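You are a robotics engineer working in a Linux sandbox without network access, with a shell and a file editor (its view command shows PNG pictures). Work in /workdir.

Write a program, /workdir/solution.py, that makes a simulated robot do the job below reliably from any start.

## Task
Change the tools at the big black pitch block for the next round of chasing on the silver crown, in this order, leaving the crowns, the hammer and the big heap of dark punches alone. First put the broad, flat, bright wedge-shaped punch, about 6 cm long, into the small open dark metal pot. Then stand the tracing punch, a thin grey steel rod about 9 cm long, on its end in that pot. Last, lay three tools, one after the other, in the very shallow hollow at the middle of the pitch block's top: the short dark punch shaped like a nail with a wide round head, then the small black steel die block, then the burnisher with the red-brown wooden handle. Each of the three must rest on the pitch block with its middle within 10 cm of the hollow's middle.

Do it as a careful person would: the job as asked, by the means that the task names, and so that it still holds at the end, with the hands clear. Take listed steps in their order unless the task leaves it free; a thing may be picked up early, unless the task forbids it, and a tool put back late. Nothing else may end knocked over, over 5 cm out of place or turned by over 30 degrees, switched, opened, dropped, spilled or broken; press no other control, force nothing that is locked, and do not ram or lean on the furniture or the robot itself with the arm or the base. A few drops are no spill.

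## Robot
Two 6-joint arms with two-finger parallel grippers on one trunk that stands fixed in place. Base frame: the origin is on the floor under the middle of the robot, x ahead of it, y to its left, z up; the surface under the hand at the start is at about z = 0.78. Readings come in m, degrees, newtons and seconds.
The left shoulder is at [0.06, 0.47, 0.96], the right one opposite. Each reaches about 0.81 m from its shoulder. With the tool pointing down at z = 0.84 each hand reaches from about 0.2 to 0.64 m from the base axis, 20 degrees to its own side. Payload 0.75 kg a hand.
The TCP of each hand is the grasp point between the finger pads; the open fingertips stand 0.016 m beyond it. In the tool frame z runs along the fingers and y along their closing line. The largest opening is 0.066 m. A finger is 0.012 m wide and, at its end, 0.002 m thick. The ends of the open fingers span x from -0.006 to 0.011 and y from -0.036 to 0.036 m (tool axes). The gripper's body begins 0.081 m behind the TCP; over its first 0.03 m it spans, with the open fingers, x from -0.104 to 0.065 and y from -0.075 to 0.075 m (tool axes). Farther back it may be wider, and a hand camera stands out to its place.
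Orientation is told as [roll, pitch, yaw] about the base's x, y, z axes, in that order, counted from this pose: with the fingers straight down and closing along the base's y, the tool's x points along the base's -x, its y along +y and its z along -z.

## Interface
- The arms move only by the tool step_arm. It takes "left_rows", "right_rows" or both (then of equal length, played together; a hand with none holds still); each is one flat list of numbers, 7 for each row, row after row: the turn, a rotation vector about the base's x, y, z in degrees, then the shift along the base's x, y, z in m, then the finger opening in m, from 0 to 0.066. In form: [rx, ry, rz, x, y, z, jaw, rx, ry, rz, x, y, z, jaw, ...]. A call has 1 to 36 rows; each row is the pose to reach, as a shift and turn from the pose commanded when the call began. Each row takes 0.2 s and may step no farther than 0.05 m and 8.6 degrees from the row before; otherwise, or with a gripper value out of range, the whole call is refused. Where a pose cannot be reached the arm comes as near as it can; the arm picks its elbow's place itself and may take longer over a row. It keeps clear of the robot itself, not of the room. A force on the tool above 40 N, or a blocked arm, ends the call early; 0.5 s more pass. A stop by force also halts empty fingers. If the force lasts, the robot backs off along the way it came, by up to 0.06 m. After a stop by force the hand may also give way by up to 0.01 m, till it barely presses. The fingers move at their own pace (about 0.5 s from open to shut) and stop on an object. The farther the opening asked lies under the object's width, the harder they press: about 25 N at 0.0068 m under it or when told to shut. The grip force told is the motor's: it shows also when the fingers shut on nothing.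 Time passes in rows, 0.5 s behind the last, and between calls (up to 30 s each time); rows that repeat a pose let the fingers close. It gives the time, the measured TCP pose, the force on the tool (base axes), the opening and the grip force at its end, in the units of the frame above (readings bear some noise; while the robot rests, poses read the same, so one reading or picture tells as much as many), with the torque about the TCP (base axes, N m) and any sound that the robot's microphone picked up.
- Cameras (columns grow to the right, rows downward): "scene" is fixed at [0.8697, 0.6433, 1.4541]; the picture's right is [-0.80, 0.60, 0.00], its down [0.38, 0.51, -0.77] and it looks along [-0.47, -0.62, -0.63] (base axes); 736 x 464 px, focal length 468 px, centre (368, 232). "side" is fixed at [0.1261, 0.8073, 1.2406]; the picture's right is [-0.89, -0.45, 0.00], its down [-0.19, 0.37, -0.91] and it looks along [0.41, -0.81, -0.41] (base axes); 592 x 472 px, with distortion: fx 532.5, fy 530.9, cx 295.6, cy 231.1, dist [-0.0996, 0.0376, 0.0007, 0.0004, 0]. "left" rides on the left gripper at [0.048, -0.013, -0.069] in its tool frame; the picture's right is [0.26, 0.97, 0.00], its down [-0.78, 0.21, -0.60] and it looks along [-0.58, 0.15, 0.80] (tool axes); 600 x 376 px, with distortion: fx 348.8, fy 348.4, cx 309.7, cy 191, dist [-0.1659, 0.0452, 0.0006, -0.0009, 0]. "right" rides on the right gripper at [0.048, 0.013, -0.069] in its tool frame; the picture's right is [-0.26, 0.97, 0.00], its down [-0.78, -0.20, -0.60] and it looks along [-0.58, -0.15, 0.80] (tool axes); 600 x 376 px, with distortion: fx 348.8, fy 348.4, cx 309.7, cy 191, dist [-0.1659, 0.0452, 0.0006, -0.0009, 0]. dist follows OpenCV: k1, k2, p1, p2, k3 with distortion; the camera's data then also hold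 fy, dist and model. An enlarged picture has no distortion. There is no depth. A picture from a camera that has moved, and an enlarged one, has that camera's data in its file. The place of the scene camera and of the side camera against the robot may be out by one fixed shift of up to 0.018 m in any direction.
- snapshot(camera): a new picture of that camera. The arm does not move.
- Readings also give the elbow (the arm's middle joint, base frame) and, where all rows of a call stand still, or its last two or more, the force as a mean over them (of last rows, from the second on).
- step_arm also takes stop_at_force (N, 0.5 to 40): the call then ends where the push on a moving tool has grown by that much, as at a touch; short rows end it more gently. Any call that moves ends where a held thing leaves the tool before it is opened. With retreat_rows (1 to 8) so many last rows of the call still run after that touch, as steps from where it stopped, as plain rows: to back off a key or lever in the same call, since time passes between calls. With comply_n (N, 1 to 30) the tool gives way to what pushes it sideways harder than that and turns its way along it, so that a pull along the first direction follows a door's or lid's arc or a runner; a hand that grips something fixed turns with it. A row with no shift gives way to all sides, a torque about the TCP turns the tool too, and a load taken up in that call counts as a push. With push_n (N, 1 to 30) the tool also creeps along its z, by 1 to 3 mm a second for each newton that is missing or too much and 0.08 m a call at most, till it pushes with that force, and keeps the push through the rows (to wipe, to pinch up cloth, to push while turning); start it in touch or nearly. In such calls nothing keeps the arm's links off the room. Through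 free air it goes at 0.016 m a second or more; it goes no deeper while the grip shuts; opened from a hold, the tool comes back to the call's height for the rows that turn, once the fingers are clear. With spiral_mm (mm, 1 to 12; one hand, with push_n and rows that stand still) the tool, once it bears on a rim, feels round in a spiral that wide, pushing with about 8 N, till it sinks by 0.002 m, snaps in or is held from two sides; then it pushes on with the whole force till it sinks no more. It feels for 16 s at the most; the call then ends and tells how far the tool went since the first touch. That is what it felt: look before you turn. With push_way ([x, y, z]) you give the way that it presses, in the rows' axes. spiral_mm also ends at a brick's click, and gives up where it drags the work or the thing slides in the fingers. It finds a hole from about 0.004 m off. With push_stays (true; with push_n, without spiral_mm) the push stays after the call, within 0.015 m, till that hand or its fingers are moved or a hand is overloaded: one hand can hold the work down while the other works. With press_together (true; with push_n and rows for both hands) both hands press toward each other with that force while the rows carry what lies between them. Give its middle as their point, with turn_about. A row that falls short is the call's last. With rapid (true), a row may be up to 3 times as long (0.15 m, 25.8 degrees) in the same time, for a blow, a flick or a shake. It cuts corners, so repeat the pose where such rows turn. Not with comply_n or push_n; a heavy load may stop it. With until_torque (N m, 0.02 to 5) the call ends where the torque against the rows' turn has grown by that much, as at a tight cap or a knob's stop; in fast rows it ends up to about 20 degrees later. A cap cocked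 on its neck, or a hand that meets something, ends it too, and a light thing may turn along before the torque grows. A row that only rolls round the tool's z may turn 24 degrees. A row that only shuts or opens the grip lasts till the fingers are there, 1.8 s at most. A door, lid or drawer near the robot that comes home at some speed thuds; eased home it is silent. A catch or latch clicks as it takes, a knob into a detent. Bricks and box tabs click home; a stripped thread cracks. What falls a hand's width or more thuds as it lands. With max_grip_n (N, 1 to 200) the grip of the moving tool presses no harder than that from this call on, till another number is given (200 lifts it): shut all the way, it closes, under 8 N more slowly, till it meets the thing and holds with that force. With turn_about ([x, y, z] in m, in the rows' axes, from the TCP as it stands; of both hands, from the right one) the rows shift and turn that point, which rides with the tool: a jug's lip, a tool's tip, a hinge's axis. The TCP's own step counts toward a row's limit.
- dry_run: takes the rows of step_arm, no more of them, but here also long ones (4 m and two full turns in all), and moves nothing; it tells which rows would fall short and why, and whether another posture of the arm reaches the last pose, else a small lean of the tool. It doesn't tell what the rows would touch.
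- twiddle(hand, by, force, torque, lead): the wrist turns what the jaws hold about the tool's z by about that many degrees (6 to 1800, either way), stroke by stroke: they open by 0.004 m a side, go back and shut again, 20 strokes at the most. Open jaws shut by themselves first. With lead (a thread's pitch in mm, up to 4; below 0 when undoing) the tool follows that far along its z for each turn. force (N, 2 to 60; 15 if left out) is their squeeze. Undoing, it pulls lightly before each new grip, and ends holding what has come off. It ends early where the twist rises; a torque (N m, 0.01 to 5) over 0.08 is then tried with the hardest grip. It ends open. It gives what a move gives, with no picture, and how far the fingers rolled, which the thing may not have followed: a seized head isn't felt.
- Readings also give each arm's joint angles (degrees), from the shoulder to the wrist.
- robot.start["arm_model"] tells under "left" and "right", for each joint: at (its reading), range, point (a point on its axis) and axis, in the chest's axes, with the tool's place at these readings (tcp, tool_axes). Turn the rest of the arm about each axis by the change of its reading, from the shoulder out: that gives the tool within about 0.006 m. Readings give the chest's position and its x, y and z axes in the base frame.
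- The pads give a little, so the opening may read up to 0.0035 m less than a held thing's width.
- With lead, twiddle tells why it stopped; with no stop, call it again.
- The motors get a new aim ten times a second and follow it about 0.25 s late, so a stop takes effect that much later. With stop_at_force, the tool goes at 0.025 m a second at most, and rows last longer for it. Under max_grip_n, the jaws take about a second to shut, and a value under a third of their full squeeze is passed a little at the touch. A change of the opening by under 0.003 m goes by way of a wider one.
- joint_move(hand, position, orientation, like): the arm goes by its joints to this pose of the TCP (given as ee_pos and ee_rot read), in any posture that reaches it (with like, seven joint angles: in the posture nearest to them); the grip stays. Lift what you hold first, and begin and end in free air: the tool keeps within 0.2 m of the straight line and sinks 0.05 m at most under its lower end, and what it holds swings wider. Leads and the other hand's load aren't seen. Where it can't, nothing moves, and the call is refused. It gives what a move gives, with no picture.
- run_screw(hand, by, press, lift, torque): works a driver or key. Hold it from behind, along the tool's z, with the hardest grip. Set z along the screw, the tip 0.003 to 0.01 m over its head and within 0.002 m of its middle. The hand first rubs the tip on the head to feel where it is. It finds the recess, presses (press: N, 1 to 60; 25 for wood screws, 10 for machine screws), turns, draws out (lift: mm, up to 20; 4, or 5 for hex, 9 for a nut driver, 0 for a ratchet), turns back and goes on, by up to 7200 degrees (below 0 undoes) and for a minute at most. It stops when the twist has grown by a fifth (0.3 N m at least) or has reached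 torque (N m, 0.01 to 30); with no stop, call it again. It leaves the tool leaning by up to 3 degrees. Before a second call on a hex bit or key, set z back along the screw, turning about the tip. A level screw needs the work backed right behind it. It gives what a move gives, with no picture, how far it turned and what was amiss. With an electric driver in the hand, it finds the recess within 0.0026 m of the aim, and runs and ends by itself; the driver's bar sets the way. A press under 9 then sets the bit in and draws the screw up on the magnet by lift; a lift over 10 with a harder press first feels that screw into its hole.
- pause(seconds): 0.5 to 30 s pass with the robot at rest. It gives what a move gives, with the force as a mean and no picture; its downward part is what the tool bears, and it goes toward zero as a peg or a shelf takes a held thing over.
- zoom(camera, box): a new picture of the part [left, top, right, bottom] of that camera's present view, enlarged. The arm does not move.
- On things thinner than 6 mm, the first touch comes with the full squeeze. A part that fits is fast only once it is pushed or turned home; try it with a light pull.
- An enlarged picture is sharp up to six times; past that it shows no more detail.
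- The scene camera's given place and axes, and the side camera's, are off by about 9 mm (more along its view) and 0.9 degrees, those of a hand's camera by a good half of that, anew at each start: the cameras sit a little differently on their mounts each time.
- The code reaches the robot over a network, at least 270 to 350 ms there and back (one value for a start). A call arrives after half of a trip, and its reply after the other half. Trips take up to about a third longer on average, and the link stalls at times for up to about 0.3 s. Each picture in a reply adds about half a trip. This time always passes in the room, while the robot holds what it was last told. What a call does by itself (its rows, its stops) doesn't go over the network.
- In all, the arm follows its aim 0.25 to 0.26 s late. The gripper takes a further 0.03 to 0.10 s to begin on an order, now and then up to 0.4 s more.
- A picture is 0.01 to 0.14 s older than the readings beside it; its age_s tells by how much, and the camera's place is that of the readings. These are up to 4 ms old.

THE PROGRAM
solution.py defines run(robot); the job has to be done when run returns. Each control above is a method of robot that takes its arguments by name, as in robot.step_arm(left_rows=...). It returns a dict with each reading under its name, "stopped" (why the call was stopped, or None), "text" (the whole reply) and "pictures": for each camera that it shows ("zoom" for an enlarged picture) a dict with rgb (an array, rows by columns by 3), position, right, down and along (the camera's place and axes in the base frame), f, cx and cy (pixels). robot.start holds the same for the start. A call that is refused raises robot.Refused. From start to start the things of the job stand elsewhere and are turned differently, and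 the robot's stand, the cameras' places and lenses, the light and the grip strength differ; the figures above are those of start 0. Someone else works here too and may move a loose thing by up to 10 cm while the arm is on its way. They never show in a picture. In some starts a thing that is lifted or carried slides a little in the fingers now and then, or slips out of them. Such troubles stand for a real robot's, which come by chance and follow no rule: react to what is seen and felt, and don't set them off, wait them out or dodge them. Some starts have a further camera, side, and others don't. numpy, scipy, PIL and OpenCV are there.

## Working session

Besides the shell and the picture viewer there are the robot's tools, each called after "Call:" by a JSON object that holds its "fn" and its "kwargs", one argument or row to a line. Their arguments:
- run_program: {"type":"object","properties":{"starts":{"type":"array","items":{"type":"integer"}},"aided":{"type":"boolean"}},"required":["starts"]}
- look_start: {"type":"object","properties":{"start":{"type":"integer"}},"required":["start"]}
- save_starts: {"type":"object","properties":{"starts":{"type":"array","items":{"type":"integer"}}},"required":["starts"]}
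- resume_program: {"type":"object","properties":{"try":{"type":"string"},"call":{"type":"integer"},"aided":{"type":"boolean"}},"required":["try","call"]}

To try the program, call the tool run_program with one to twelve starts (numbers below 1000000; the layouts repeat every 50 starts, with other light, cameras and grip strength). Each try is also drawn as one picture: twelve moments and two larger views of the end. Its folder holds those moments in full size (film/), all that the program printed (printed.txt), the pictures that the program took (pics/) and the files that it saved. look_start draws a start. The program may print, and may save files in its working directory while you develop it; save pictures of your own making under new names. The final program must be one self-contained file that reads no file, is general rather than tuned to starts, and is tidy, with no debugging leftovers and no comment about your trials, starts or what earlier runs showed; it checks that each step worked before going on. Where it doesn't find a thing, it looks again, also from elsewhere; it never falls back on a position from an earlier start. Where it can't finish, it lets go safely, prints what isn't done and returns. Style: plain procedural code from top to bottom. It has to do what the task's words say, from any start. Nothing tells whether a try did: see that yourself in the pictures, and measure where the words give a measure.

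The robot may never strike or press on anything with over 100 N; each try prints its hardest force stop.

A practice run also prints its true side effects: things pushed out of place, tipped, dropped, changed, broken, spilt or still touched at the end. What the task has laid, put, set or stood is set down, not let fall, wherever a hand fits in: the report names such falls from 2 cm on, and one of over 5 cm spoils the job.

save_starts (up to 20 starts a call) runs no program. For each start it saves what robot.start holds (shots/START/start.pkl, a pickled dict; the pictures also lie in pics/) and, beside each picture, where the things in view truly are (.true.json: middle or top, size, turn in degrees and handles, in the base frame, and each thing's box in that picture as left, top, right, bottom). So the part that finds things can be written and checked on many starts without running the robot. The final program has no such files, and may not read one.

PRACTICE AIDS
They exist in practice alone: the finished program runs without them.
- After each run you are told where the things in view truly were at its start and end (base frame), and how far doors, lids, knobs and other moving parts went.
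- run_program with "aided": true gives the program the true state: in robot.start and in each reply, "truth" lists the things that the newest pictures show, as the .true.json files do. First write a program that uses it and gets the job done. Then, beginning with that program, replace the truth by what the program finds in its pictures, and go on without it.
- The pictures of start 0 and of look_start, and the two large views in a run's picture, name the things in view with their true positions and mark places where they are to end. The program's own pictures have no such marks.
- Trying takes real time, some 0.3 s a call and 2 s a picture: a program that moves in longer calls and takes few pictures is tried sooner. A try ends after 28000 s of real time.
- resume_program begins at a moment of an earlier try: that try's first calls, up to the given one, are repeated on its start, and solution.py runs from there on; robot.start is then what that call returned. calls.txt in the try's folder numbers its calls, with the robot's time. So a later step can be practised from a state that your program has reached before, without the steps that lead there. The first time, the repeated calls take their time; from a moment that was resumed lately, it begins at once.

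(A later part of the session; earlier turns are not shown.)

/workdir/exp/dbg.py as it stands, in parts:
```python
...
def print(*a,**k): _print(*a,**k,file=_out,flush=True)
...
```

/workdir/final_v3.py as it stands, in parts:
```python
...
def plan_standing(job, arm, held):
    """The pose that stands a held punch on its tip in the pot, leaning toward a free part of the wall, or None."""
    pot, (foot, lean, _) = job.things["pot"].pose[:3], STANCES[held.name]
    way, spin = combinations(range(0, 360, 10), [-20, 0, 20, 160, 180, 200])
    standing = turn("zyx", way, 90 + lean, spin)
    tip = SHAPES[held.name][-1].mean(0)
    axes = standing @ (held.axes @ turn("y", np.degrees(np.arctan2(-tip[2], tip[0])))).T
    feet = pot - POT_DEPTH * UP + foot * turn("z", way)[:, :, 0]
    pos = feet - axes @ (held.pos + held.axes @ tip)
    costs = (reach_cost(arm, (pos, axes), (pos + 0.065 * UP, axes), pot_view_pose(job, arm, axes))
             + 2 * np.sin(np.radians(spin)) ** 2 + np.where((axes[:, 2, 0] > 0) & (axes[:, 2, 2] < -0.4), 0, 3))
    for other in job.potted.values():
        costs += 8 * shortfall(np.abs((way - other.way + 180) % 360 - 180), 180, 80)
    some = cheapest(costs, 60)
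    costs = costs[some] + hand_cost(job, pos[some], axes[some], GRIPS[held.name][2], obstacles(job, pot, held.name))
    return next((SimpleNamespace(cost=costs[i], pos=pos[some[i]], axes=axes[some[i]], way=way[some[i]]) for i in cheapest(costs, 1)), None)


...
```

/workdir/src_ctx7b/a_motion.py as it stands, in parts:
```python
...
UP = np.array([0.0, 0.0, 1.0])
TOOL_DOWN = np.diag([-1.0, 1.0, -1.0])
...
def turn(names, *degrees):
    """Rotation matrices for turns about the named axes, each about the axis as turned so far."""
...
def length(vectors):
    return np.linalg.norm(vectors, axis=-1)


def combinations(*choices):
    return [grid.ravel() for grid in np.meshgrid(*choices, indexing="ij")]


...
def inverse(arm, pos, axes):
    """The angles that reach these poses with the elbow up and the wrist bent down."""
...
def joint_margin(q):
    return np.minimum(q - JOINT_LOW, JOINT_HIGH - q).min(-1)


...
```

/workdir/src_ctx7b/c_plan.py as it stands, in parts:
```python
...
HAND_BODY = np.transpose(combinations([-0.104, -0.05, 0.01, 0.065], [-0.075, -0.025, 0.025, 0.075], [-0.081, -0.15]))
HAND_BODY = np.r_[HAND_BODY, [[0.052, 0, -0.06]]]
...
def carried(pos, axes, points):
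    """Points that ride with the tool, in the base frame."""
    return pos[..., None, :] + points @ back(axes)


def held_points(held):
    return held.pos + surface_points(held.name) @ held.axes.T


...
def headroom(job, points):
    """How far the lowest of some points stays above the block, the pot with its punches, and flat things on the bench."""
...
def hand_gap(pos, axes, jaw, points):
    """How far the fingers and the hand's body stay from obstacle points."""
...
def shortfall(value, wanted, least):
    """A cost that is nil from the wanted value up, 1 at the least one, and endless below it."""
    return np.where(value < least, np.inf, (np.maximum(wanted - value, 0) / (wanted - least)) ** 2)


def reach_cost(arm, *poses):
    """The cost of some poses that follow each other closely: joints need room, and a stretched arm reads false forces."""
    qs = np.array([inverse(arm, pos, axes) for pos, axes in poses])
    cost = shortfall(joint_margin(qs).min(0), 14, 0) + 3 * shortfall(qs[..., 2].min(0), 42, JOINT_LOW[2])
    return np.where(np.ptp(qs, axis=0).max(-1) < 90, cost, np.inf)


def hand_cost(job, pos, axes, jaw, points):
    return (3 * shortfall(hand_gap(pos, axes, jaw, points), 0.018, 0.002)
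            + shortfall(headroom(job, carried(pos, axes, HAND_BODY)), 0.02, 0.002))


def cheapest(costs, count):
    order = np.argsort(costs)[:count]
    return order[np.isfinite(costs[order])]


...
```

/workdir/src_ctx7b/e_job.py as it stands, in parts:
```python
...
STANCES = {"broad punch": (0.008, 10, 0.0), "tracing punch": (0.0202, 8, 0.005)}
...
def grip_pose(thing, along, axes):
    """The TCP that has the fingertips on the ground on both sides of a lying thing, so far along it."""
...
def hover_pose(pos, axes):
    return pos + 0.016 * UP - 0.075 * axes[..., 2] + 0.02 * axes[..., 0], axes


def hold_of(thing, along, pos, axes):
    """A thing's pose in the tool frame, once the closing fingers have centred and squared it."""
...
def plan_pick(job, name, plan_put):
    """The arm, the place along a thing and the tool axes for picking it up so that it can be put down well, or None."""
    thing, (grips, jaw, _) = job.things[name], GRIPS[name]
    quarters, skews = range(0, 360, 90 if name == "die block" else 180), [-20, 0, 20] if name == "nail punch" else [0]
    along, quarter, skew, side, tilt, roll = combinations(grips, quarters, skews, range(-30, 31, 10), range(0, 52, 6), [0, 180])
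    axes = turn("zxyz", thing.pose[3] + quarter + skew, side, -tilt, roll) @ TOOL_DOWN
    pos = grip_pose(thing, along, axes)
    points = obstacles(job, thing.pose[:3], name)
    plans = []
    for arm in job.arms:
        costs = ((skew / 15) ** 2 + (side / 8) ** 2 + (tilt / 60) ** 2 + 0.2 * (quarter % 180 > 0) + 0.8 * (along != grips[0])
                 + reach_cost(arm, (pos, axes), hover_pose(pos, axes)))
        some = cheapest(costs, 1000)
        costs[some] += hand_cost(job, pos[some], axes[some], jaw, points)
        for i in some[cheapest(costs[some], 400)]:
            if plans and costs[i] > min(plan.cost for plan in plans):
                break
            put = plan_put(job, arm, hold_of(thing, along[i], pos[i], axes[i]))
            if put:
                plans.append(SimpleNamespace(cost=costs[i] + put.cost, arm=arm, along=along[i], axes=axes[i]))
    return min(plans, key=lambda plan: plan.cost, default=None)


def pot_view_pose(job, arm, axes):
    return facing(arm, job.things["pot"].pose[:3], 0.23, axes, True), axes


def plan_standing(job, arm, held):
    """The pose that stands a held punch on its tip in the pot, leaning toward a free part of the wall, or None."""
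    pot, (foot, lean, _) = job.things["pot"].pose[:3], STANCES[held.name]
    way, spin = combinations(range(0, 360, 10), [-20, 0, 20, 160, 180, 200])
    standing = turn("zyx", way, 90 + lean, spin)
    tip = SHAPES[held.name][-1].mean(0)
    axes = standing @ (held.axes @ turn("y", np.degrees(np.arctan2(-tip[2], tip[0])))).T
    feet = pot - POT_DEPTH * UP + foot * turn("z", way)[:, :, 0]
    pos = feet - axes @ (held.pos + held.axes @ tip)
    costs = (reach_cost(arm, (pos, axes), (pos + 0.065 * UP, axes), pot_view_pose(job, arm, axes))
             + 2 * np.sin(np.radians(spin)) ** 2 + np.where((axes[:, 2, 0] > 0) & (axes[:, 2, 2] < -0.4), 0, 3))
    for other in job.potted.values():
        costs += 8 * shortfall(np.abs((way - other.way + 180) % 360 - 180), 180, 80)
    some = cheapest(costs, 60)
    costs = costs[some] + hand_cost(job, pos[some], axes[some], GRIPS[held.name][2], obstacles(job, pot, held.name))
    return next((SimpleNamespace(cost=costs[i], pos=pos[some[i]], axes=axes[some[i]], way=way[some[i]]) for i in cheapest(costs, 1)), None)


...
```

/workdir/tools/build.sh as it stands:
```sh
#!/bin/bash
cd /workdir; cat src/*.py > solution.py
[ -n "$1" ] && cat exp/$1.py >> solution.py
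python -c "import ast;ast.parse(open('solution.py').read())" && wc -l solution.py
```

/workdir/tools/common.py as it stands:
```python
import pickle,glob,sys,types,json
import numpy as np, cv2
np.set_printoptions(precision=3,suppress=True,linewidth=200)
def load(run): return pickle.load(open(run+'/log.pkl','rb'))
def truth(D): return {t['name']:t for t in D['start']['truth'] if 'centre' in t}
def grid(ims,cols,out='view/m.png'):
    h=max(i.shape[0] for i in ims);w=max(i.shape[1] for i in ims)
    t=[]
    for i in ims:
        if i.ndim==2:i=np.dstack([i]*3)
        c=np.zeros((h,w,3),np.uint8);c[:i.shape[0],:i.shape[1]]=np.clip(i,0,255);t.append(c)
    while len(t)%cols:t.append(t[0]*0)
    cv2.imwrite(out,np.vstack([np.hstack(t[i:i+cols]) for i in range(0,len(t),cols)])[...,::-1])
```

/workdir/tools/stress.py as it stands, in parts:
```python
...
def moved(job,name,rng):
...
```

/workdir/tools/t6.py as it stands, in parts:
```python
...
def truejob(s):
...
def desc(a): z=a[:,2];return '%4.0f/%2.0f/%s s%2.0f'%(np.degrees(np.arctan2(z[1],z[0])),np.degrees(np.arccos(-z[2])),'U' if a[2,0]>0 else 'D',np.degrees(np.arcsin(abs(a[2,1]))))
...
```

```bash
cd /workdir && cat > tools/margin.py <<'EOF'
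"""how often the put plan vanishes when the hold and the pot differ a little from what the pick planned with"""
exec(open('tools/stress.py').read().split("def one(a)")[0])
def one(a):
    s,k,move=a;job=truejob(s);rng=np.random.default_rng(s*100+k);out=[]
    if move: moved(job,'pot',rng)
    shift=rng.normal(0,.005,2)
    for t in job.things.values(): t.pose[:2]+=shift+rng.normal(0,.002,2)
    job.block[:2]+=shift;job.specks[:,:2]+=shift
    for n in STANCES:
        p=plan_pick(job,n,plan_standing)
        if not p: out.append(n[:4]+' NONE');job.things.pop(n);continue
        th=job.things.pop(n);pos=grip_pose(th,p.along,p.axes);h=hold_of(th,p.along,pos,p.axes);put=plan_standing(job,p.arm,h)
        pot=job.things['pot'].pose.copy();bad=0
        for _ in range(20):
            job.things['pot'].pose=pot+np.r_[rng.normal(0,.003,2),0,0]
            ax=Rotation.from_rotvec(rng.normal(0,1.2,3),degrees=True).as_matrix()@p.axes
            bad+=plan_standing(job,p.arm,hold_of(th,p.along,pos+rng.normal(0,.002,3),ax)) is None
        job.things['pot'].pose=pot
        if bad or put.cost>3: out.append('%s cost %.1f+%.1f none %d/20 %s>%s'%(n[:4],p.cost-put.cost,put.cost,bad,desc(p.axes),desc(put.axes)))
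        job.potted[n]=SimpleNamespace(way=put.way,points=carried(put.pos,put.axes,held_points(h))-pot[:3])
    return '%d/%d pot %s reach %.0f: %s'%(s,k,pot[:2]*1000,1000*length(pot[:2]-job.arms[0].shoulder[:2]),' | '.join(out)) if out else None
if __name__=='__main__':
    jobs=[(s,k,int(sys.argv[2])) for s in range(50) for k in range(int(sys.argv[1]))]
    with mp.Pool(2) as P:
        for o in P.imap(one,jobs):
            if o: print(o,flush=True)
    print(len(jobs))
EOF
cat tools/dev.py | head -30; time OMP_NUM_THREADS=1 timeout 550 python tools/margin.py 2 0
```

```text
import sys;sys.path.insert(0,'tools')
from common import *
import time
for f in sorted(glob.glob('src/*.py')): exec(open(f).read())
NAMES={'pot':'punch pot','broad punch':'broad punch','tracing punch':'tracing punch','nail punch':'doming punch','die block':'steel die block','burnisher':'burnisher'}
class Fake:
    def __init__(s,start): s.start=start
    def joint_move(s,**k): return s.start
def old_views(run):
    D=load(run);rb=Fake(D['start']);arms={h:make_arm(rb,h) for h in('left','right')}
    V=[]
    for l in D['log']:
        if l['kind']=='snap':
            v=make_view(arms[l['h']],l['pic']);v.tag=l['tag'];V.append(v)
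    T=truth(D);hol=np.array([t['top'] for t in D['start']['truth'] if t['name']=='pitch block hollow'][0])
    return arms,V,T,hol
def outline(im,m,col=(255,0,0)):
    cs,_=cv2.findContours((m>.5).astype(np.uint8),cv2.RETR_LIST,cv2.CHAIN_APPROX_NONE);im=np.ascontiguousarray(np.clip(im,0,255).astype(np.uint8));cv2.drawContours(im,cs,-1,col,1);return im
def run_views(run):
    """views of a dbg run with the calibration that was current at the time"""
    D=load('runs/'+run);rb=Fake(D['start']);V={}
    for l in D['log']:
        if l['kind']=='snap' and not l.get('zoom') and l['h'] in('left','right'):
            arm=make_arm(rb,l['h']);a=l['arms'].get(l['h'])
            if a: arm.errors,arm.width,arm.camera_pos,arm.held=a['errors'],a['width'],a['camera_pos'],a['held']
            v=make_view(arm,l['pic']);v.truth={t['name']:t for t in l['truth'] or [] if 'centre' in t};v.tag=l['tag'];V[int(l['tag'])]=v
    hol=[t['top'] for t in D['start'].get('truth',[]) if t['name']=='pitch block hollow']
    return V,(np.r_[hol[0][:2],0,0] if hol else None),D
4/0 pot [700. 281.] reach 667: trac cost 0.5+1.5 none 1/20  -90/42/D s 0> -50/54/U s 0
18/1 pot [782. 404.] reach 725: broa cost 0.2+3.0 none 11/20  -90/24/D s 0>  10/54/U s 0
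35/0 pot [584. 335.] reach 541: trac cost 0.5+1.5 none 1/20  -90/42/D s 0> -50/54/U s 0
40/1 pot [708. 357.] reach 657: trac cost 0.5+1.5 none 1/20  -90/42/D s 0> -40/54/U s 0
47/1 pot [778. 401.] reach 721: trac cost 0.5+1.6 none 1/20  -90/42/D s 0> -30/54/U s 0
100
real	0m34.758s
user	0m58.974s
sys	0m6.735s
```

```bash
cd /workdir && cat > tools/m2.py <<'EOF'
exec(open('tools/stress.py').read().split("def one(a)")[0])
np.set_printoptions(precision=1,suppress=True)
for s,dx in ((18,0),(18,.008),(47,.008)):
  job=truejob(s);job.things['pot'].pose[0]+=dx;n='broad punch';th=job.things.pop(n);arm=job.arms[0]
  print(s,dx,job.things['pot'].pose*1000)
  for tilt in range(0,52,6):
   for quarter in (0,180):
    for roll in (0,180):
      axes=turn("zxyz",th.pose[3]+quarter,0,-tilt,roll)@TOOL_DOWN;pos=grip_pose(th,-.02,axes)
      c=reach_cost(arm,(pos,axes),hover_pose(pos,axes))
      if not np.isfinite(c): continue
      put=plan_standing(job,arm,hold_of(th,-.02,pos,axes))
      if not put: print(' ',tilt,quarter,roll,'pick %.2f'%c,'none');continue
      P=[(put.pos,put.axes),(put.pos+.065*UP,put.axes),pot_view_pose(job,arm,put.axes)]
      print(' ',tilt,quarter,roll,'pick %.2f put %.2f'%(c,put.cost),desc(put.axes),'elbows',np.array([inverse(arm,*p)[2] for p in P]),'margin',np.array([joint_margin(inverse(arm,*p)) for p in P]),'head %.0f'%(1000*headroom(job,carried(put.pos,put.axes,HAND_BODY))))
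EOF
python tools/m2.py
```

```text
18 0 [   782.    407.    835. -51000.]
  12 0 0 pick 0.62 none
  18 0 0 pick 0.02 none
  18 0 180 pick 0.88 put 5.82  -20/60/D s 0 elbows [41.8 40.8 89.4] margin [4.8 8.8 9.1] head 25
  24 0 0 pick 0.00 put 3.02   10/54/U s 0 elbows [37.1 35.  77.4] margin [ 6.2 11.6  7.5] head 2
  24 0 180 pick 0.03 put 5.21   10/54/D s 0 elbows [35.4 32.9 82.9] margin [ 5.8 10.9  6.8] head 36
  30 0 0 pick 0.00 put 2.97   10/48/U s 0 elbows [28.4 23.9 68.5] margin [ 3.6  7.7 14.5] head 17
  30 0 180 pick 0.00 put 5.98    0/48/D s 0 elbows [29.8 25.2 79.6] margin [4.7 8.7 1.5] head 45
  36 0 0 pick 0.00 none
  36 0 180 pick 0.00 none
  42 0 0 pick 0.00 none
  42 0 180 pick 0.00 none
  48 0 0 pick 0.00 none
  48 0 180 pick 0.00 none
18 0.008 [   790.    407.    835. -51000.]
  12 0 0 pick 0.62 none
  18 0 0 pick 0.02 none
  18 0 180 pick 0.88 put 5.95  -20/60/D s 0 elbows [37.3 36.2 87.2] margin [ 4.8 10.4  8.7] head 25
  24 0 0 pick 0.00 put 3.71   10/54/U s 0 elbows [32.1 29.7 75.1] margin [3.7 8.9 7.8] head 2
  24 0 180 pick 0.03 put 6.07   10/54/D s 0 elbows [30.1 27.2 80.7] margin [3.1 8.  6.9] head 36
  30 0 0 pick 0.00 put 4.69  -17/49/U s 3 elbows [27.2 22.7 67.6] margin [ 2.8  6.7 12.3] head 11
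  30 0 180 pick 0.00 put 7.53    0/48/D s 0 elbows [23.3 17.1 77.3] margin [1.4 1.1 2.4] head 45
  36 0 0 pick 0.00 none
  36 0 180 pick 0.00 none
  42 0 0 pick 0.00 none
  42 0 180 pick 0.00 none
  48 0 0 pick 0.00 none
  48 0 180 pick 0.00 none
47 0.008 [   792.    406.    835. 140000.]
  0 0 0 pick 1.69 none
  0 180 180 pick 1.69 none
  6 0 0 pick 0.20 none
  6 0 180 pick 2.36 none
  12 0 0 pick 0.00 none
  12 0 180 pick 0.31 none
  18 0 0 pick 0.00 none
  18 0 180 pick 0.00 put 6.00   10/60/D s 0 elbows [35.9 34.8 86.1] margin [ 4.1 10.   9. ] head 25
  24 0 0 pick 0.00 put 3.97  -20/54/U s 0 elbows [30.4 27.9 73.4] margin [2.9 7.9 8.8] head 2
  24 0 180 pick 0.00 put 6.41  -20/54/D s 0 elbows [28.3 25.2 80.9] margin [2.2 7.  6.3] head 36
  30 0 0 pick 0.00 put 5.42    7/49/U s 3 elbows [25.3 20.4 67.4] margin [ 1.9  4.4 12. ] head 9
  30 0 180 pick 0.00 put 9.14    7/49/D s 3 elbows [22.4 16.2 75. ] margin [0.8 0.2 8. ] head 44
  36 0 0 pick 0.00 none
  36 0 180 pick 0.00 none
  42 0 0 pick 0.00 none
  42 0 180 pick 0.00 none
  48 0 0 pick 0.00 none
  48 0 180 pick 0.00 none
```

```bash
cd /workdir && cat > tools/margin2.py <<'EOF'
"""compare planner variants by how often the put plan vanishes: python tools/margin2.py VARIANT REPS MOVE"""
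exec(open('tools/stress.py').read().split("def one(a)")[0])
SRC=''.join(open(f).read() for f in sorted(glob.glob('src/*.py')))
def sub(a,b):
    global SRC
    assert SRC.count(a)==1,a;SRC=SRC.replace(a,b)
V=sys.argv[1]
if 'C' in V: sub("+ shortfall(headroom(job, carried(pos, axes, HAND_BODY)), 0.02, 0.002))","+ 3 * shortfall(headroom(job, carried(pos, axes, HAND_BODY)), 0.02, 0.002))")
if 'F' in V: sub("range(0, 52, 6)","range(0, 50, 3)")
if 'A' in V:
    sub("way, spin = combinations(range(0, 360, 10), [-20, 0, 20, 160, 180, 200])","way, spin, more = combinations(range(0, 360, 10), [-20, 0, 20, 160, 180, 200], [-3, 0, 3] if held.name == 'broad punch' else [0])")
    sub("90 + lean, spin","90 + lean + more, spin");sub("+ 2 * np.sin(np.radians(spin)) ** 2","+ 2 * np.sin(np.radians(spin)) ** 2 + (more / 3) ** 2")
    sub("    some = cheapest(costs, 60)\n","    some = cheapest(costs, 180 if held.name == 'broad punch' else 60)\n")
exec(SRC)
def one(a):
    s,k,move=a;job=truejob(s);rng=np.random.default_rng(s*100+k);out=[];tot=[0,0,0]
    if move==1: moved(job,'pot',rng)
    shift=rng.normal(0,.005,2)
    for t in job.things.values(): t.pose[:2]+=shift+rng.normal(0,.002,2)
    job.block[:2]+=shift;job.specks[:,:2]+=shift
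    for j,n in enumerate(STANCES):
        p=plan_pick(job,n,plan_standing)
        if not p: out.append(n[:4]+' NONE');job.things.pop(n);tot[2]+=1;continue
        th=job.things.pop(n);pos=grip_pose(th,p.along,p.axes);h=hold_of(th,p.along,pos,p.axes);put=plan_standing(job,p.arm,h)
        pot=job.things['pot'].pose.copy();bad=0
        for _ in range(20):
            job.things['pot'].pose=pot+np.r_[rng.normal(0,.003,2),0,0]
            ax=Rotation.from_rotvec(rng.normal(0,1.2,3),degrees=True).as_matrix()@p.axes
            bad+=plan_standing(job,p.arm,hold_of(th,p.along,pos+rng.normal(0,.002,3),ax)) is None
        job.things['pot'].pose=pot;tot[j]+=bad
        if bad>3: out.append('%s cost %.1f+%.1f none %d/20 %s>%s'%(n[:4],p.cost-put.cost,put.cost,bad,desc(p.axes),desc(put.axes)))
        job.potted[n]=SimpleNamespace(way=put.way,points=carried(put.pos,put.axes,held_points(h))-pot[:3])
    return ('%d/%d reach %.0f: %s'%(s,k,1000*length(pot[:2]-job.arms[0].shoulder[:2]),' | '.join(out)) if out else None),tot
if __name__=='__main__':
    move=int(sys.argv[3]);jobs=[(s,k,move) for s in ((18,47) if move==2 else range(50)) for k in range(int(sys.argv[2]))];T=np.zeros(3)
    with mp.Pool(2) as P:
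        for o,t in P.imap(one,jobs):
            T+=t
            if o and len(sys.argv)>4: print(o,flush=True)
    print(V,len(jobs),'cases; refused broad %.1f%% rod %.1f%%, no pick %d'%(T[0]/len(jobs)*5,T[1]/len(jobs)*5,T[2]))
EOF
export OMP_NUM_THREADS=1; for v in 0 C F CF A AC; do python tools/margin2.py $v 15 2; done
```

```text
0 30 cases; refused broad 28.2% rod 0.7%, no pick 0
C 30 cases; refused broad 3.5% rod 0.8%, no pick 0
F 30 cases; refused broad 1.0% rod 0.5%, no pick 0
CF 30 cases; refused broad 0.5% rod 0.7%, no pick 0
A 30 cases; refused broad 3.7% rod 0.7%, no pick 0
AC 30 cases; refused broad 0.0% rod 0.8%, no pick 0
```

```bash
cd /workdir && export OMP_NUM_THREADS=1; for v in 0 C F CF; do timeout 140 python tools/margin2.py $v 3 1 v; done
```

```text
7/1 reach 791: broa NONE
9/1 reach 771: broa NONE
9/2 reach 733: broa cost 0.7+3.6 none 13/20  -90/24/D s 0> -20/54/U s 0
10/1 reach 744: broa cost 0.2+5.0 none 9/20  -90/24/D s 0>   0/54/U s 0
11/1 reach 775: broa NONE
11/2 reach 756: broa cost 6.3+7.7 none 5/20  -44/27/U s20>   8/61/D s 3
18/1 reach 796: broa NONE | trac cost 2.2+4.0 none 4/20  -79/43/D s10> -10/54/U s 0
27/1 reach 750: broa cost 3.0+3.2 none 5/20  -99/49/D s10>  10/50/U s 0 | trac cost 6.3+9.3 none 10/20  -44/27/U s20> -19/63/D s 3
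39/1 reach 730: broa cost 0.2+3.3 none 9/20  -90/24/D s 0> -20/54/U s 0
42/0 reach 736: broa cost 0.2+4.0 none 8/20  -90/24/D s 0> -10/54/U s 0
47/0 reach 757: broa cost 14.1+7.2 none 13/20  -23/32/U s30> -30/66/D s 0
47/1 reach 769: broa cost 3.0+4.5 none 9/20  -99/49/D s10> -10/50/U s 0 | trac NONE
47/2 reach 795: broa NONE | trac cost 0.5+5.7 none 13/20  -90/42/D s 0> -18/54/U s 3
0 150 cases; refused broad 2.4% rod 1.2%, no pick 6
7/1 reach 791: broa NONE
9/1 reach 771: broa NONE
10/1 reach 744: broa cost 1.7+5.4 none 4/20 -111/26/D s10>   0/54/U s 0
11/1 reach 775: broa NONE
11/2 reach 756: broa cost 6.3+7.7 none 5/20  -44/27/U s20>   8/61/D s 3
18/1 reach 796: broa NONE | trac cost 2.4+4.1 none 4/20  -79/43/D s10> -10/54/U s 0
27/1 reach 750: broa cost 4.7+3.2 none 5/20  -99/49/D s10>  10/50/U s 0 | trac cost 6.3+9.3 none 10/20  -44/27/U s20> -19/63/D s 3
47/0 reach 757: broa cost 14.1+7.3 none 13/20  -23/32/U s30> -30/66/D s 0
47/1 reach 769: broa cost 4.7+4.6 none 9/20  -99/49/D s10> -10/50/U s 0 | trac NONE
47/2 reach 795: broa NONE | trac cost 0.5+6.1 none 13/20  -90/42/D s 0> -18/54/U s 3
C 150 cases; refused broad 1.4% rod 1.2%, no pick 6
7/1 reach 791: broa NONE
9/1 reach 771: broa NONE
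10/1 reach 744: broa cost 0.2+5.0 none 9/20  -90/24/D s 0>   0/54/U s 0
11/1 reach 775: broa NONE
11/2 reach 756: broa cost 6.3+7.0 none 7/20  -38/25/U s20>  10/63/D s 0
18/1 reach 796: broa NONE | trac cost 0.4+4.3 none 4/20  -90/39/D s 0> -10/57/U s 0
27/1 reach 750: broa cost 3.0+3.2 none 5/20  -99/49/D s10>  10/50/U s 0 | trac cost 1.6+10.0 none 14/20  -57/18/U s10> -19/66/D s 3
47/0 reach 757: broa cost 14.1+7.2 none 13/20  -23/32/U s30> -30/66/D s 0
47/1 reach 769: broa cost 3.0+4.5 none 9/20  -81/49/D s10> -10/50/U s 0 | trac NONE
47/2 reach 795: broa NONE
F 150 cases; refused broad 1.6% rod 0.9%, no pick 6
7/1 reach 791: broa NONE
9/1 reach 771: broa NONE
11/1 reach 775: broa NONE
11/2 reach 756: broa cost 6.3+7.0 none 7/20  -38/25/U s20>  10/63/D s 0
18/1 reach 796: broa NONE | trac cost 0.4+5.4 none 4/20  -90/39/D s 0> -10/57/U s 0
27/1 reach 750: broa cost 4.7+3.2 none 5/20  -99/49/D s10>  10/50/U s 0 | trac cost 1.6+10.0 none 14/20  -57/18/U s10> -19/66/D s 3
47/0 reach 757: broa cost 14.1+7.3 none 13/20  -23/32/U s30> -30/66/D s 0
47/1 reach 769: broa cost 4.7+4.6 none 9/20  -81/49/D s10> -10/50/U s 0 | trac NONE
47/2 reach 795: broa NONE
CF 150 cases; refused broad 1.3% rod 0.9%, no pick 6
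```

```bash
cd /workdir && export OMP_NUM_THREADS=1; python tools/t6.py $(seq 0 49) > plans_v3.txt; cp -r src src_v3_backup
python - <<'EOF'
import glob
a="+ shortfall(headroom(job, carried(pos, axes, HAND_BODY)), 0.02, 0.002))"
for f in sorted(glob.glob('src/*.py')):
    s=open(f).read()
    if a in s:
        old='''    return (3 * shortfall(hand_gap(pos, axes, jaw, points), 0.018, 0.002)
            + shortfall(headroom(job, carried(pos, axes, HAND_BODY)), 0.02, 0.002))'''
        new='''    return 3 * (shortfall(hand_gap(pos, axes, jaw, points), 0.018, 0.002)
                + shortfall(headroom(job, carried(pos, axes, HAND_BODY)), 0.02, 0.002))'''
        assert old in s;open(f,'w').write(s.replace(old,new));print('edited',f)
EOF
python tools/t6.py $(seq 0 49) > plans_v4.txt
python - <<'EOF'
import re
strip=lambda s:re.sub(r'[\d.]+\+[\d.]+ | \d+s$','',s).strip()
n=0
for a,b in zip(open('/workdir/plans_v3.txt'),open('/workdir/plans_v4.txt')):
    for x,y in zip(a.strip().split(' | '),b.strip().split(' | ')):
        if strip(x)!=strip(y): n+=1;print(a.split()[0],':',x,' => ',y)
print(n,'of 250 changed')
EOF
```

```text
edited src/c_plan.py
0 : nail l1 0.8+0.1   22/36/D s 0> -30/36/D s 0[  0. -10.]  =>  nail l1 0.5+0.4   22/30/D s 0> -45/30/D s 0[-10. -10.]
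2 : nail l1 0.5+0.8 -106/36/D s 0> -45/36/D s 0[-30.   0.]  =>  nail l1 0.2+1.3   74/24/D s 0> -45/38/D s 0[-20. -10.]
2 : burn r-20 0.1+0.0 -123/18/D s 0>  45/18/D s 0[  0. -40.]  =>  burn r-20 0.1+0.1 -123/18/D s 0>  30/18/D s 0[  0. -50.]
3 : nail l1 0.9+2.9    1/12/D s 0> -30/26/D s 0[-10.  70.]  =>  nail l1 0.4+3.8 -179/ 6/D s 0> -45/20/D s 0[-30.  70.]
3 : die  l0 0.7+1.4   64/36/D s 0> -30/36/D s 0[30. 50.]  =>  die  l0 1.0+0.7   64/36/D s 0> -30/36/D s 0[20. 60.]
4 : nail l1 0.5+0.8 -100/36/D s 0> -45/36/D s 0[-30.   0.]  =>  nail l1 0.2+1.3 -100/24/D s 0> -45/38/D s 0[-20. -10.]
4 : burn r-20 0.1+0.0 -143/18/D s 0>  45/18/D s 0[  0. -40.]  =>  burn r-20 0.1+0.1 -143/18/D s 0>  30/18/D s 0[  0. -50.]
8 : trac l-22 1.0+0.9  -90/48/D s 0>  80/32/U s 0 w80  =>  trac l-22 0.5+1.7  -90/42/D s 0>-100/54/U s 0 w80
9 : die  l0 0.5+0.8  -99/36/D s 0> -30/36/D s 0[ 0. 70.]  =>  die  l0 0.2+1.3  -99/24/D s 0> -30/38/D s 0[ 0. 70.]
11 : trac l-22 1.0+1.3  -90/48/D s 0>  20/48/U s 0 w200  =>  trac l-22 0.5+2.3  -90/42/D s 0>  10/54/U s 0 w190
13 : nail l1 0.5+0.7 -125/36/D s 0> -45/36/D s 0[-20. -10.]  =>  nail l1 0.2+1.3 -125/24/D s 0> -45/38/D s 0[-20. -10.]
15 : burn r-20 0.5+0.2  -90/36/D s 0>  30/36/D s 0[  0. -60.]  =>  burn r-20 0.2+0.4  -90/30/D s 0>  30/30/D s 0[-10. -60.]
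16 : nail l1 0.9+2.9    5/12/D s 0> -30/26/D s 0[-10.  70.]  =>  nail l1 2.2+2.1  -23/21/U s10> -30/32/U s 0[-30.   0.]
16 : die  l0 0.2+1.8 -121/24/D s 0> -45/38/D s 0[30. 40.]  =>  die  l0 0.2+0.3 -121/30/D s 0> -45/30/D s 0[10. 70.]
16 : burn r-20 0.1+0.0   95/18/D s 0>  30/18/D s 0[  0. -50.]  =>  burn r-20 0.1+0.0   95/18/D s 0>  45/18/D s 0[  0. -40.]
17 : nail l1 0.9+3.0   88/12/D s 0> -30/26/D s 0[ 0. 70.]  =>  nail l1 0.7+3.8   88/ 6/D s 0> -45/20/D s 0[-30.  70.]
17 : die  l0 0.5+2.2   60/30/D s 0> -45/44/D s 0[20. 10.]  =>  die  l0 1.0+0.7   60/36/D s 0> -30/36/D s 0[20. 60.]
17 : burn r-20 0.5+0.0  -65/30/D s 0>   0/30/D s 0[  0. -40.]  =>  burn r-20 0.5+0.0  -65/24/D s 0>  15/24/D s 0[  0. -40.]
18 : 18 broa l-20 0.2+3.0  -90/24/D s 0>  10/54/U s 0 w10  =>  18 broa l-20 0.2+3.0  -90/30/D s 0>  10/48/U s 0 w10
18 : trac l-22 1.0+1.2  -90/48/D s 0>  10/48/U s 0 w190  =>  trac l-22 0.5+2.1  -90/42/D s 0>  10/54/U s 0 w190
18 : nail l1 0.5+0.7  -72/36/D s 0> -45/36/D s 0[-30.   0.]  =>  nail l1 0.2+1.3  -72/24/D s 0> -45/38/D s 0[-20. -10.]
24 : nail l1 0.2+0.8   67/ 6/D s 0> -45/ 6/D s 0[-30.   0.]  =>  nail l1 0.6+0.8    0/ 0/D s 0> -45/14/D s 0[  0. -10.]
24 : burn r-20 0.2+0.0  -86/30/D s 0>  45/30/D s 0[  0. -40.]  =>  burn r-20 0.2+0.2  -86/30/D s 0>  15/30/D s 0[  0. -60.]
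27 : burn r-50 1.4+0.1  -27/36/D s 0>  15/36/D s 0[  0. -50.]  =>  burn r-50 1.4+0.1  -27/30/D s 0>  30/30/D s 0[  0. -50.]
30 : burn r-20 1.2+1.4   67/42/D s 0>  30/42/D s 0[  0. -60.]  =>  burn r-5 1.5+1.4   67/36/D s 0>  30/36/D s 0[  0. -60.]
32 : nail l1 0.5+0.8  -49/36/D s 0> -30/36/D s 0[-30.   0.]  =>  nail l1 0.2+1.4  -49/24/D s 0> -45/38/D s 0[-20. -10.]
32 : burn r-20 0.5+0.1   35/36/D s 0>  45/36/D s 0[  0. -50.]  =>  burn r-20 0.3+0.5   35/30/D s 0>  30/30/D s 0[-10. -60.]
33 : nail l1 0.9+0.1  -48/36/D s 0> -30/36/D s 0[  0. -10.]  =>  nail l1 0.7+0.3  -48/30/D s 0> -45/30/D s 0[-10. -10.]
34 : nail l1 0.9+0.8    2/24/D s 0> -30/38/D s 0[  0. -10.]  =>  nail l1 1.9+0.4    2/30/U s 0> -60/30/U s 0[-10. -10.]
34 : burn r-20 0.3+0.2   85/30/D s 0>  15/30/D s 0[  0. -60.]  =>  burn r-20 0.3+0.2   85/24/D s 0>  30/24/D s 0[  0. -60.]
35 : nail l1 0.5+0.7 -108/36/D s 0> -45/36/D s 0[-20. -10.]  =>  nail l1 0.2+1.3 -108/24/D s 0> -45/38/D s 0[-20. -10.]
35 : burn r-20 0.2+0.2   30/30/D s 0>  30/30/D s 0[  0. -60.]  =>  burn r-20 0.2+0.2   30/30/D s 0>  15/30/D s 0[  0. -60.]
36 : nail l1 0.6+3.9   69/ 6/U s 0> -15/20/U s 0[-30.  70.]  =>  nail l1 3.6+1.4  -70/26/D s10> -45/36/D s 0[-20.   0.]
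36 : die  l0 0.5+0.5  -90/36/D s 0> -30/36/D s 0[20. 60.]  =>  die  l0 0.2+0.3  -90/30/D s 0> -45/30/D s 0[10. 70.]
36 : burn r-20 0.1+0.9    4/18/D s 0>  45/18/D s 0[-20. -60.]  =>  burn r-20 0.1+0.9    4/18/D s 0>  30/18/D s 0[-20. -60.]
37 : nail l1 1.1+0.8    3/36/D s 0> -45/36/D s 0[-30.   0.]  =>  nail l1 0.7+1.3    3/24/D s 0> -45/38/D s 0[-20. -10.]
37 : burn r-20 0.1+0.0   10/18/D s 0>  45/18/D s 0[  0. -40.]  =>  burn r-20 0.1+0.1   10/18/D s 0>  30/18/D s 0[  0. -50.]
40 : burn r-20 0.5+0.2  -38/36/D s 0>  30/36/D s 0[  0. -60.]  =>  burn r-20 0.3+0.5  -38/30/D s 0>  30/30/D s 0[-10. -60.]
44 : nail l1 0.9+3.0   37/12/D s 0> -30/26/D s 0[ 0. 70.]  =>  nail l1 0.7+3.8   37/ 6/D s 0> -45/20/D s 0[-30.  70.]
44 : die  l0 1.1+2.2   -3/36/D s 0> -45/36/D s 0[-30.   0.]  =>  die  l0 0.4+1.5   -3/18/D s 0> -30/32/D s 0[20. 60.]
45 : nail l1 0.7+1.2   -8/24/D s 0> -45/38/D s 0[-20. -10.]  =>  nail l1 0.6+1.9   -8/18/D s 0> -45/32/D s 0[-30.   0.]
45 : burn r-20 0.1+0.1  114/18/D s 0>  30/18/D s 0[  0. -50.]  =>  burn r-20 0.1+0.0  114/18/D s 0>  45/18/D s 0[  0. -40.]
47 : 47 broa l-20 0.2+3.1  -90/24/D s 0> -20/54/U s 0 w340  =>  47 broa l-20 0.2+3.5  -90/30/D s 0> -20/48/U s 0 w340
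48 : trac l-22 1.0+1.2  -90/48/D s 0>  60/48/U s 0 w240  =>  trac l-22 0.5+2.1  -90/42/D s 0> -67/39/U s 3 w270
49 : 49 broa l-20 0.3+1.0  -90/30/D s 0> -40/48/U s 0 w320  =>  49 broa l-20 0.4+1.0  -90/36/D s 0> -40/42/U s 0 w320
49 : die  l0 0.5+0.8   13/36/D s 0> -30/36/D s 0[ 0. 70.]  =>  die  l0 0.2+1.3   13/24/D s 0> -30/38/D s 0[ 0. 70.]
46 of 250 changed
```

```bash
cd /workdir && export OMP_NUM_THREADS=1; cp src_v3_backup/*.py src/; rm -r src_v3_backup; cat src/*.py | cmp - final_v3.py && echo restored
python - <<'EOF'
f='src/c_plan.py';s=open(f).read()
old='''    for other in job.potted.values():
        costs += 8 * shortfall('''
new='''    # The real hold differs a little from the planned one, so the hand's body needs some play above the bench.
    costs += 2 * shortfall(headroom(job, carried(pos, axes, HAND_BODY)), 0.009, 0.002)
    for other in job.potted.values():
        costs += 8 * shortfall('''
assert s.count(old)==1;open(f,'w').write(s.replace(old,new))
EOF
python tools/t6.py $(seq 0 49) > plans_v4.txt
cat > tools/plandiff.py <<'EOF'
import re
strip=lambda s:re.sub(r'[\d.]+\+[\d.]+ | \d+s$','',s).strip()
n=0
for a,b in zip(open('/workdir/plans_v3.txt'),open('/workdir/plans_v4.txt')):
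    for x,y in zip(a.strip().split(' | '),b.strip().split(' | ')):
        if strip(x)!=strip(y): n+=1;print(a.split()[0],':',x,' => ',y)
print(n,'of 250 changed')
EOF
python tools/plandiff.py; python tools/margin2.py 0 15 2 v; timeout 200 python tools/margin2.py 0 3 1 v;  timeout 200 python tools/margin2.py 0 2 0 v
```

```text
restored
0 of 250 changed
18/1 reach 725: broa cost 0.2+3.0 none 11/20  -90/24/D s 0>  10/54/U s 0
18/2 reach 729: broa cost 0.2+3.4 none 13/20  -90/24/D s 0> -20/54/U s 0
18/3 reach 725: broa cost 0.2+3.0 none 9/20  -90/24/D s 0>  10/54/U s 0
18/4 reach 733: broa cost 0.2+3.8 none 11/20  -90/24/D s 0> -20/54/U s 0
18/6 reach 728: broa cost 0.2+3.2 none 8/20  -90/24/D s 0>  10/54/U s 0
18/10 reach 731: broa cost 0.2+3.5 none 9/20  -90/24/D s 0>  10/54/U s 0
18/11 reach 729: broa cost 0.2+3.4 none 8/20  -90/24/D s 0> -20/54/U s 0
18/12 reach 733: broa cost 0.2+3.7 none 10/20  -90/24/D s 0> -20/54/U s 0
18/13 reach 733: broa cost 0.2+3.8 none 14/20  -90/24/D s 0> -20/54/U s 0
47/2 reach 729: broa cost 0.2+3.3 none 9/20  -90/24/D s 0> -20/54/U s 0
47/3 reach 732: broa cost 0.2+3.6 none 8/20  -90/24/D s 0> -20/54/U s 0
47/4 reach 732: broa cost 0.2+3.6 none 13/20  -90/24/D s 0> -20/54/U s 0
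47/5 reach 725: broa cost 0.2+3.0 none 12/20  -90/24/D s 0> -20/54/U s 0
47/9 reach 728: broa cost 0.2+3.3 none 10/20  -90/24/D s 0> -20/54/U s 0
47/10 reach 726: broa cost 0.2+3.0 none 11/20  -90/24/D s 0> -20/54/U s 0
47/14 reach 735: broa cost 0.2+4.0 none 13/20  -90/24/D s 0> -20/54/U s 0
0 30 cases; refused broad 28.2% rod 0.7%, no pick 0
7/1 reach 791: broa NONE
9/1 reach 771: broa NONE
9/2 reach 733: broa cost 0.7+3.6 none 13/20  -90/24/D s 0> -20/54/U s 0
10/1 reach 744: broa cost 0.2+5.0 none 9/20  -90/24/D s 0>   0/54/U s 0
11/1 reach 775: broa NONE
11/2 reach 756: broa cost 6.3+7.7 none 5/20  -44/27/U s20>   8/61/D s 3
18/1 reach 796: broa NONE | trac cost 2.2+4.0 none 4/20  -79/43/D s10> -10/54/U s 0
27/1 reach 750: broa cost 3.0+3.2 none 5/20  -99/49/D s10>  10/50/U s 0 | trac cost 6.3+9.3 none 10/20  -44/27/U s20> -19/63/D s 3
39/1 reach 730: broa cost 0.2+3.3 none 9/20  -90/24/D s 0> -20/54/U s 0
42/0 reach 736: broa cost 0.2+4.0 none 8/20  -90/24/D s 0> -10/54/U s 0
47/0 reach 757: broa cost 14.1+7.2 none 13/20  -23/32/U s30> -30/66/D s 0
47/1 reach 769: broa cost 3.0+4.5 none 9/20  -99/49/D s10> -10/50/U s 0 | trac NONE
47/2 reach 795: broa NONE | trac cost 0.5+5.7 none 13/20  -90/42/D s 0> -18/54/U s 3
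0 150 cases; refused broad 2.4% rod 1.2%, no pick 6
18/1 reach 725: broa cost 0.2+3.0 none 11/20  -90/24/D s 0>  10/54/U s 0
0 100 cases; refused broad 0.6% rod 0.2%, no pick 0Traceback (most recent call last):
  File "<stdin>", line 8, in <module>
AssertionError
```

```bash
cd /workdir && export OMP_NUM_THREADS=1; F=$(grep -l "^def plan_standing" src/*.py); echo $F
python - "$F" <<'EOF' || exit 1
import sys
f=sys.argv[1];s=open(f).read()
old='''    for other in job.potted.values():
        costs += 8 * shortfall('''
new='''    # The real hold differs a little from the planned one, so the hand's body needs some play above the bench.
    costs += 2 * shortfall(headroom(job, carried(pos, axes, HAND_BODY)), 0.009, 0.002)
    for other in job.potted.values():
        costs += 8 * shortfall('''
assert s.count(old)==1;open(f,'w').write(s.replace(old,new))
EOF
cat src/*.py | diff - final_v3.py
python tools/t6.py $(seq 0 49) > plans_v4.txt
python tools/plandiff.py; python tools/margin2.py 0 15 2 v; timeout 200 python tools/margin2.py 0 3 1 v;  timeout 200 python tools/margin2.py 0 2 0 v
```

```text
src/e_job.py
957,958d956
<     # The real hold differs a little from the planned one, so the hand's body needs some play above the bench.
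<     costs += 2 * shortfall(headroom(job, carried(pos, axes, HAND_BODY)), 0.009, 0.002)
14 : 14 broa l-20 0.2+0.9  -90/30/D s 0> -70/48/U s 0 w290  =>  14 broa l-20 0.2+0.9  -90/30/D s 0> -50/48/U s 0 w310
14 : trac l-22 0.5+1.5  -90/42/D s 0> -70/54/U s 0 w110  =>  trac l-22 0.5+1.5  -90/42/D s 0> -50/54/U s 0 w130
18 : 18 broa l-20 0.2+3.0  -90/24/D s 0>  10/54/U s 0 w10  =>  18 broa l-20 0.2+3.0  -90/30/D s 0>  10/48/U s 0 w10
20 : 20 broa l-20 0.2+0.9  -90/30/D s 0> -70/48/U s 0 w290  =>  20 broa l-20 0.2+0.9  -90/30/D s 0> -50/48/U s 0 w310
20 : trac l-22 0.5+1.2  -90/42/D s 0>  90/38/U s 0 w90  =>  trac l-22 0.5+1.5  -90/42/D s 0> -50/54/U s 0 w130
47 : 47 broa l-20 0.2+3.1  -90/24/D s 0> -20/54/U s 0 w340  =>  47 broa l-20 0.2+3.4  -90/30/D s 0> -20/48/U s 0 w340
6 of 250 changed
0 30 cases; refused broad 2.0% rod 0.5%, no pick 0
7/1 reach 791: broa NONE
9/1 reach 771: broa NONE
10/1 reach 744: broa cost 1.7+4.8 none 4/20 -111/26/D s10>   0/54/U s 0
11/1 reach 775: broa NONE
11/2 reach 756: broa cost 6.3+7.7 none 5/20  -44/27/U s20>   8/61/D s 3
18/1 reach 796: broa NONE | trac cost 2.2+4.0 none 4/20  -79/43/D s10> -10/54/U s 0
27/1 reach 750: broa cost 3.0+3.2 none 5/20  -99/49/D s10>  10/50/U s 0 | trac cost 6.3+9.3 none 10/20  -44/27/U s20> -19/63/D s 3
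47/0 reach 757: broa cost 14.1+7.2 none 13/20  -23/32/U s30> -30/66/D s 0
47/1 reach 769: broa cost 3.0+4.5 none 9/20  -99/49/D s10> -10/50/U s 0 | trac NONE
47/2 reach 795: broa NONE | trac cost 0.5+5.7 none 13/20  -90/42/D s 0> -18/54/U s 3
0 150 cases; refused broad 1.4% rod 1.2%, no pick 6
0 100 cases; refused broad 0.0% rod 0.2%, no pick 0
```

```bash
cd /workdir && tools/build.sh && cp solution.py final_v4.py && awk 'length>140' solution.py | wc -l; ls runs | sed 's/.*start//' | sort -n | uniq | tr '\n' ' '
```

```text
1215 solution.py
0
0 1 2 3 4 5 6 7 8 9 12 13 16 18 19 20 21 22 23 24 25 26 27 28 29 30 31 32 33 34 35 36 37 38 39 40 41 42 43 44 45 46 47 48 49 52 60 61 62 63 64 65 66 67 68 69 70 71 74 75 77 78 79 100 101 102 103 104 105 106 107 108 109 110 152 157 161 162 163 164 165 166 167 168 169 200 201 202 203 204 205 206 207 208 209 211 212 213 214 215 216 217 218 250 251 253 254 255 256 258 259 260 261 302 307 324 375 381 391 392 402 403 406 409 414 416 417 418 423 427 431 436 440 441 442 443 444 445 446 447 448 449 
```

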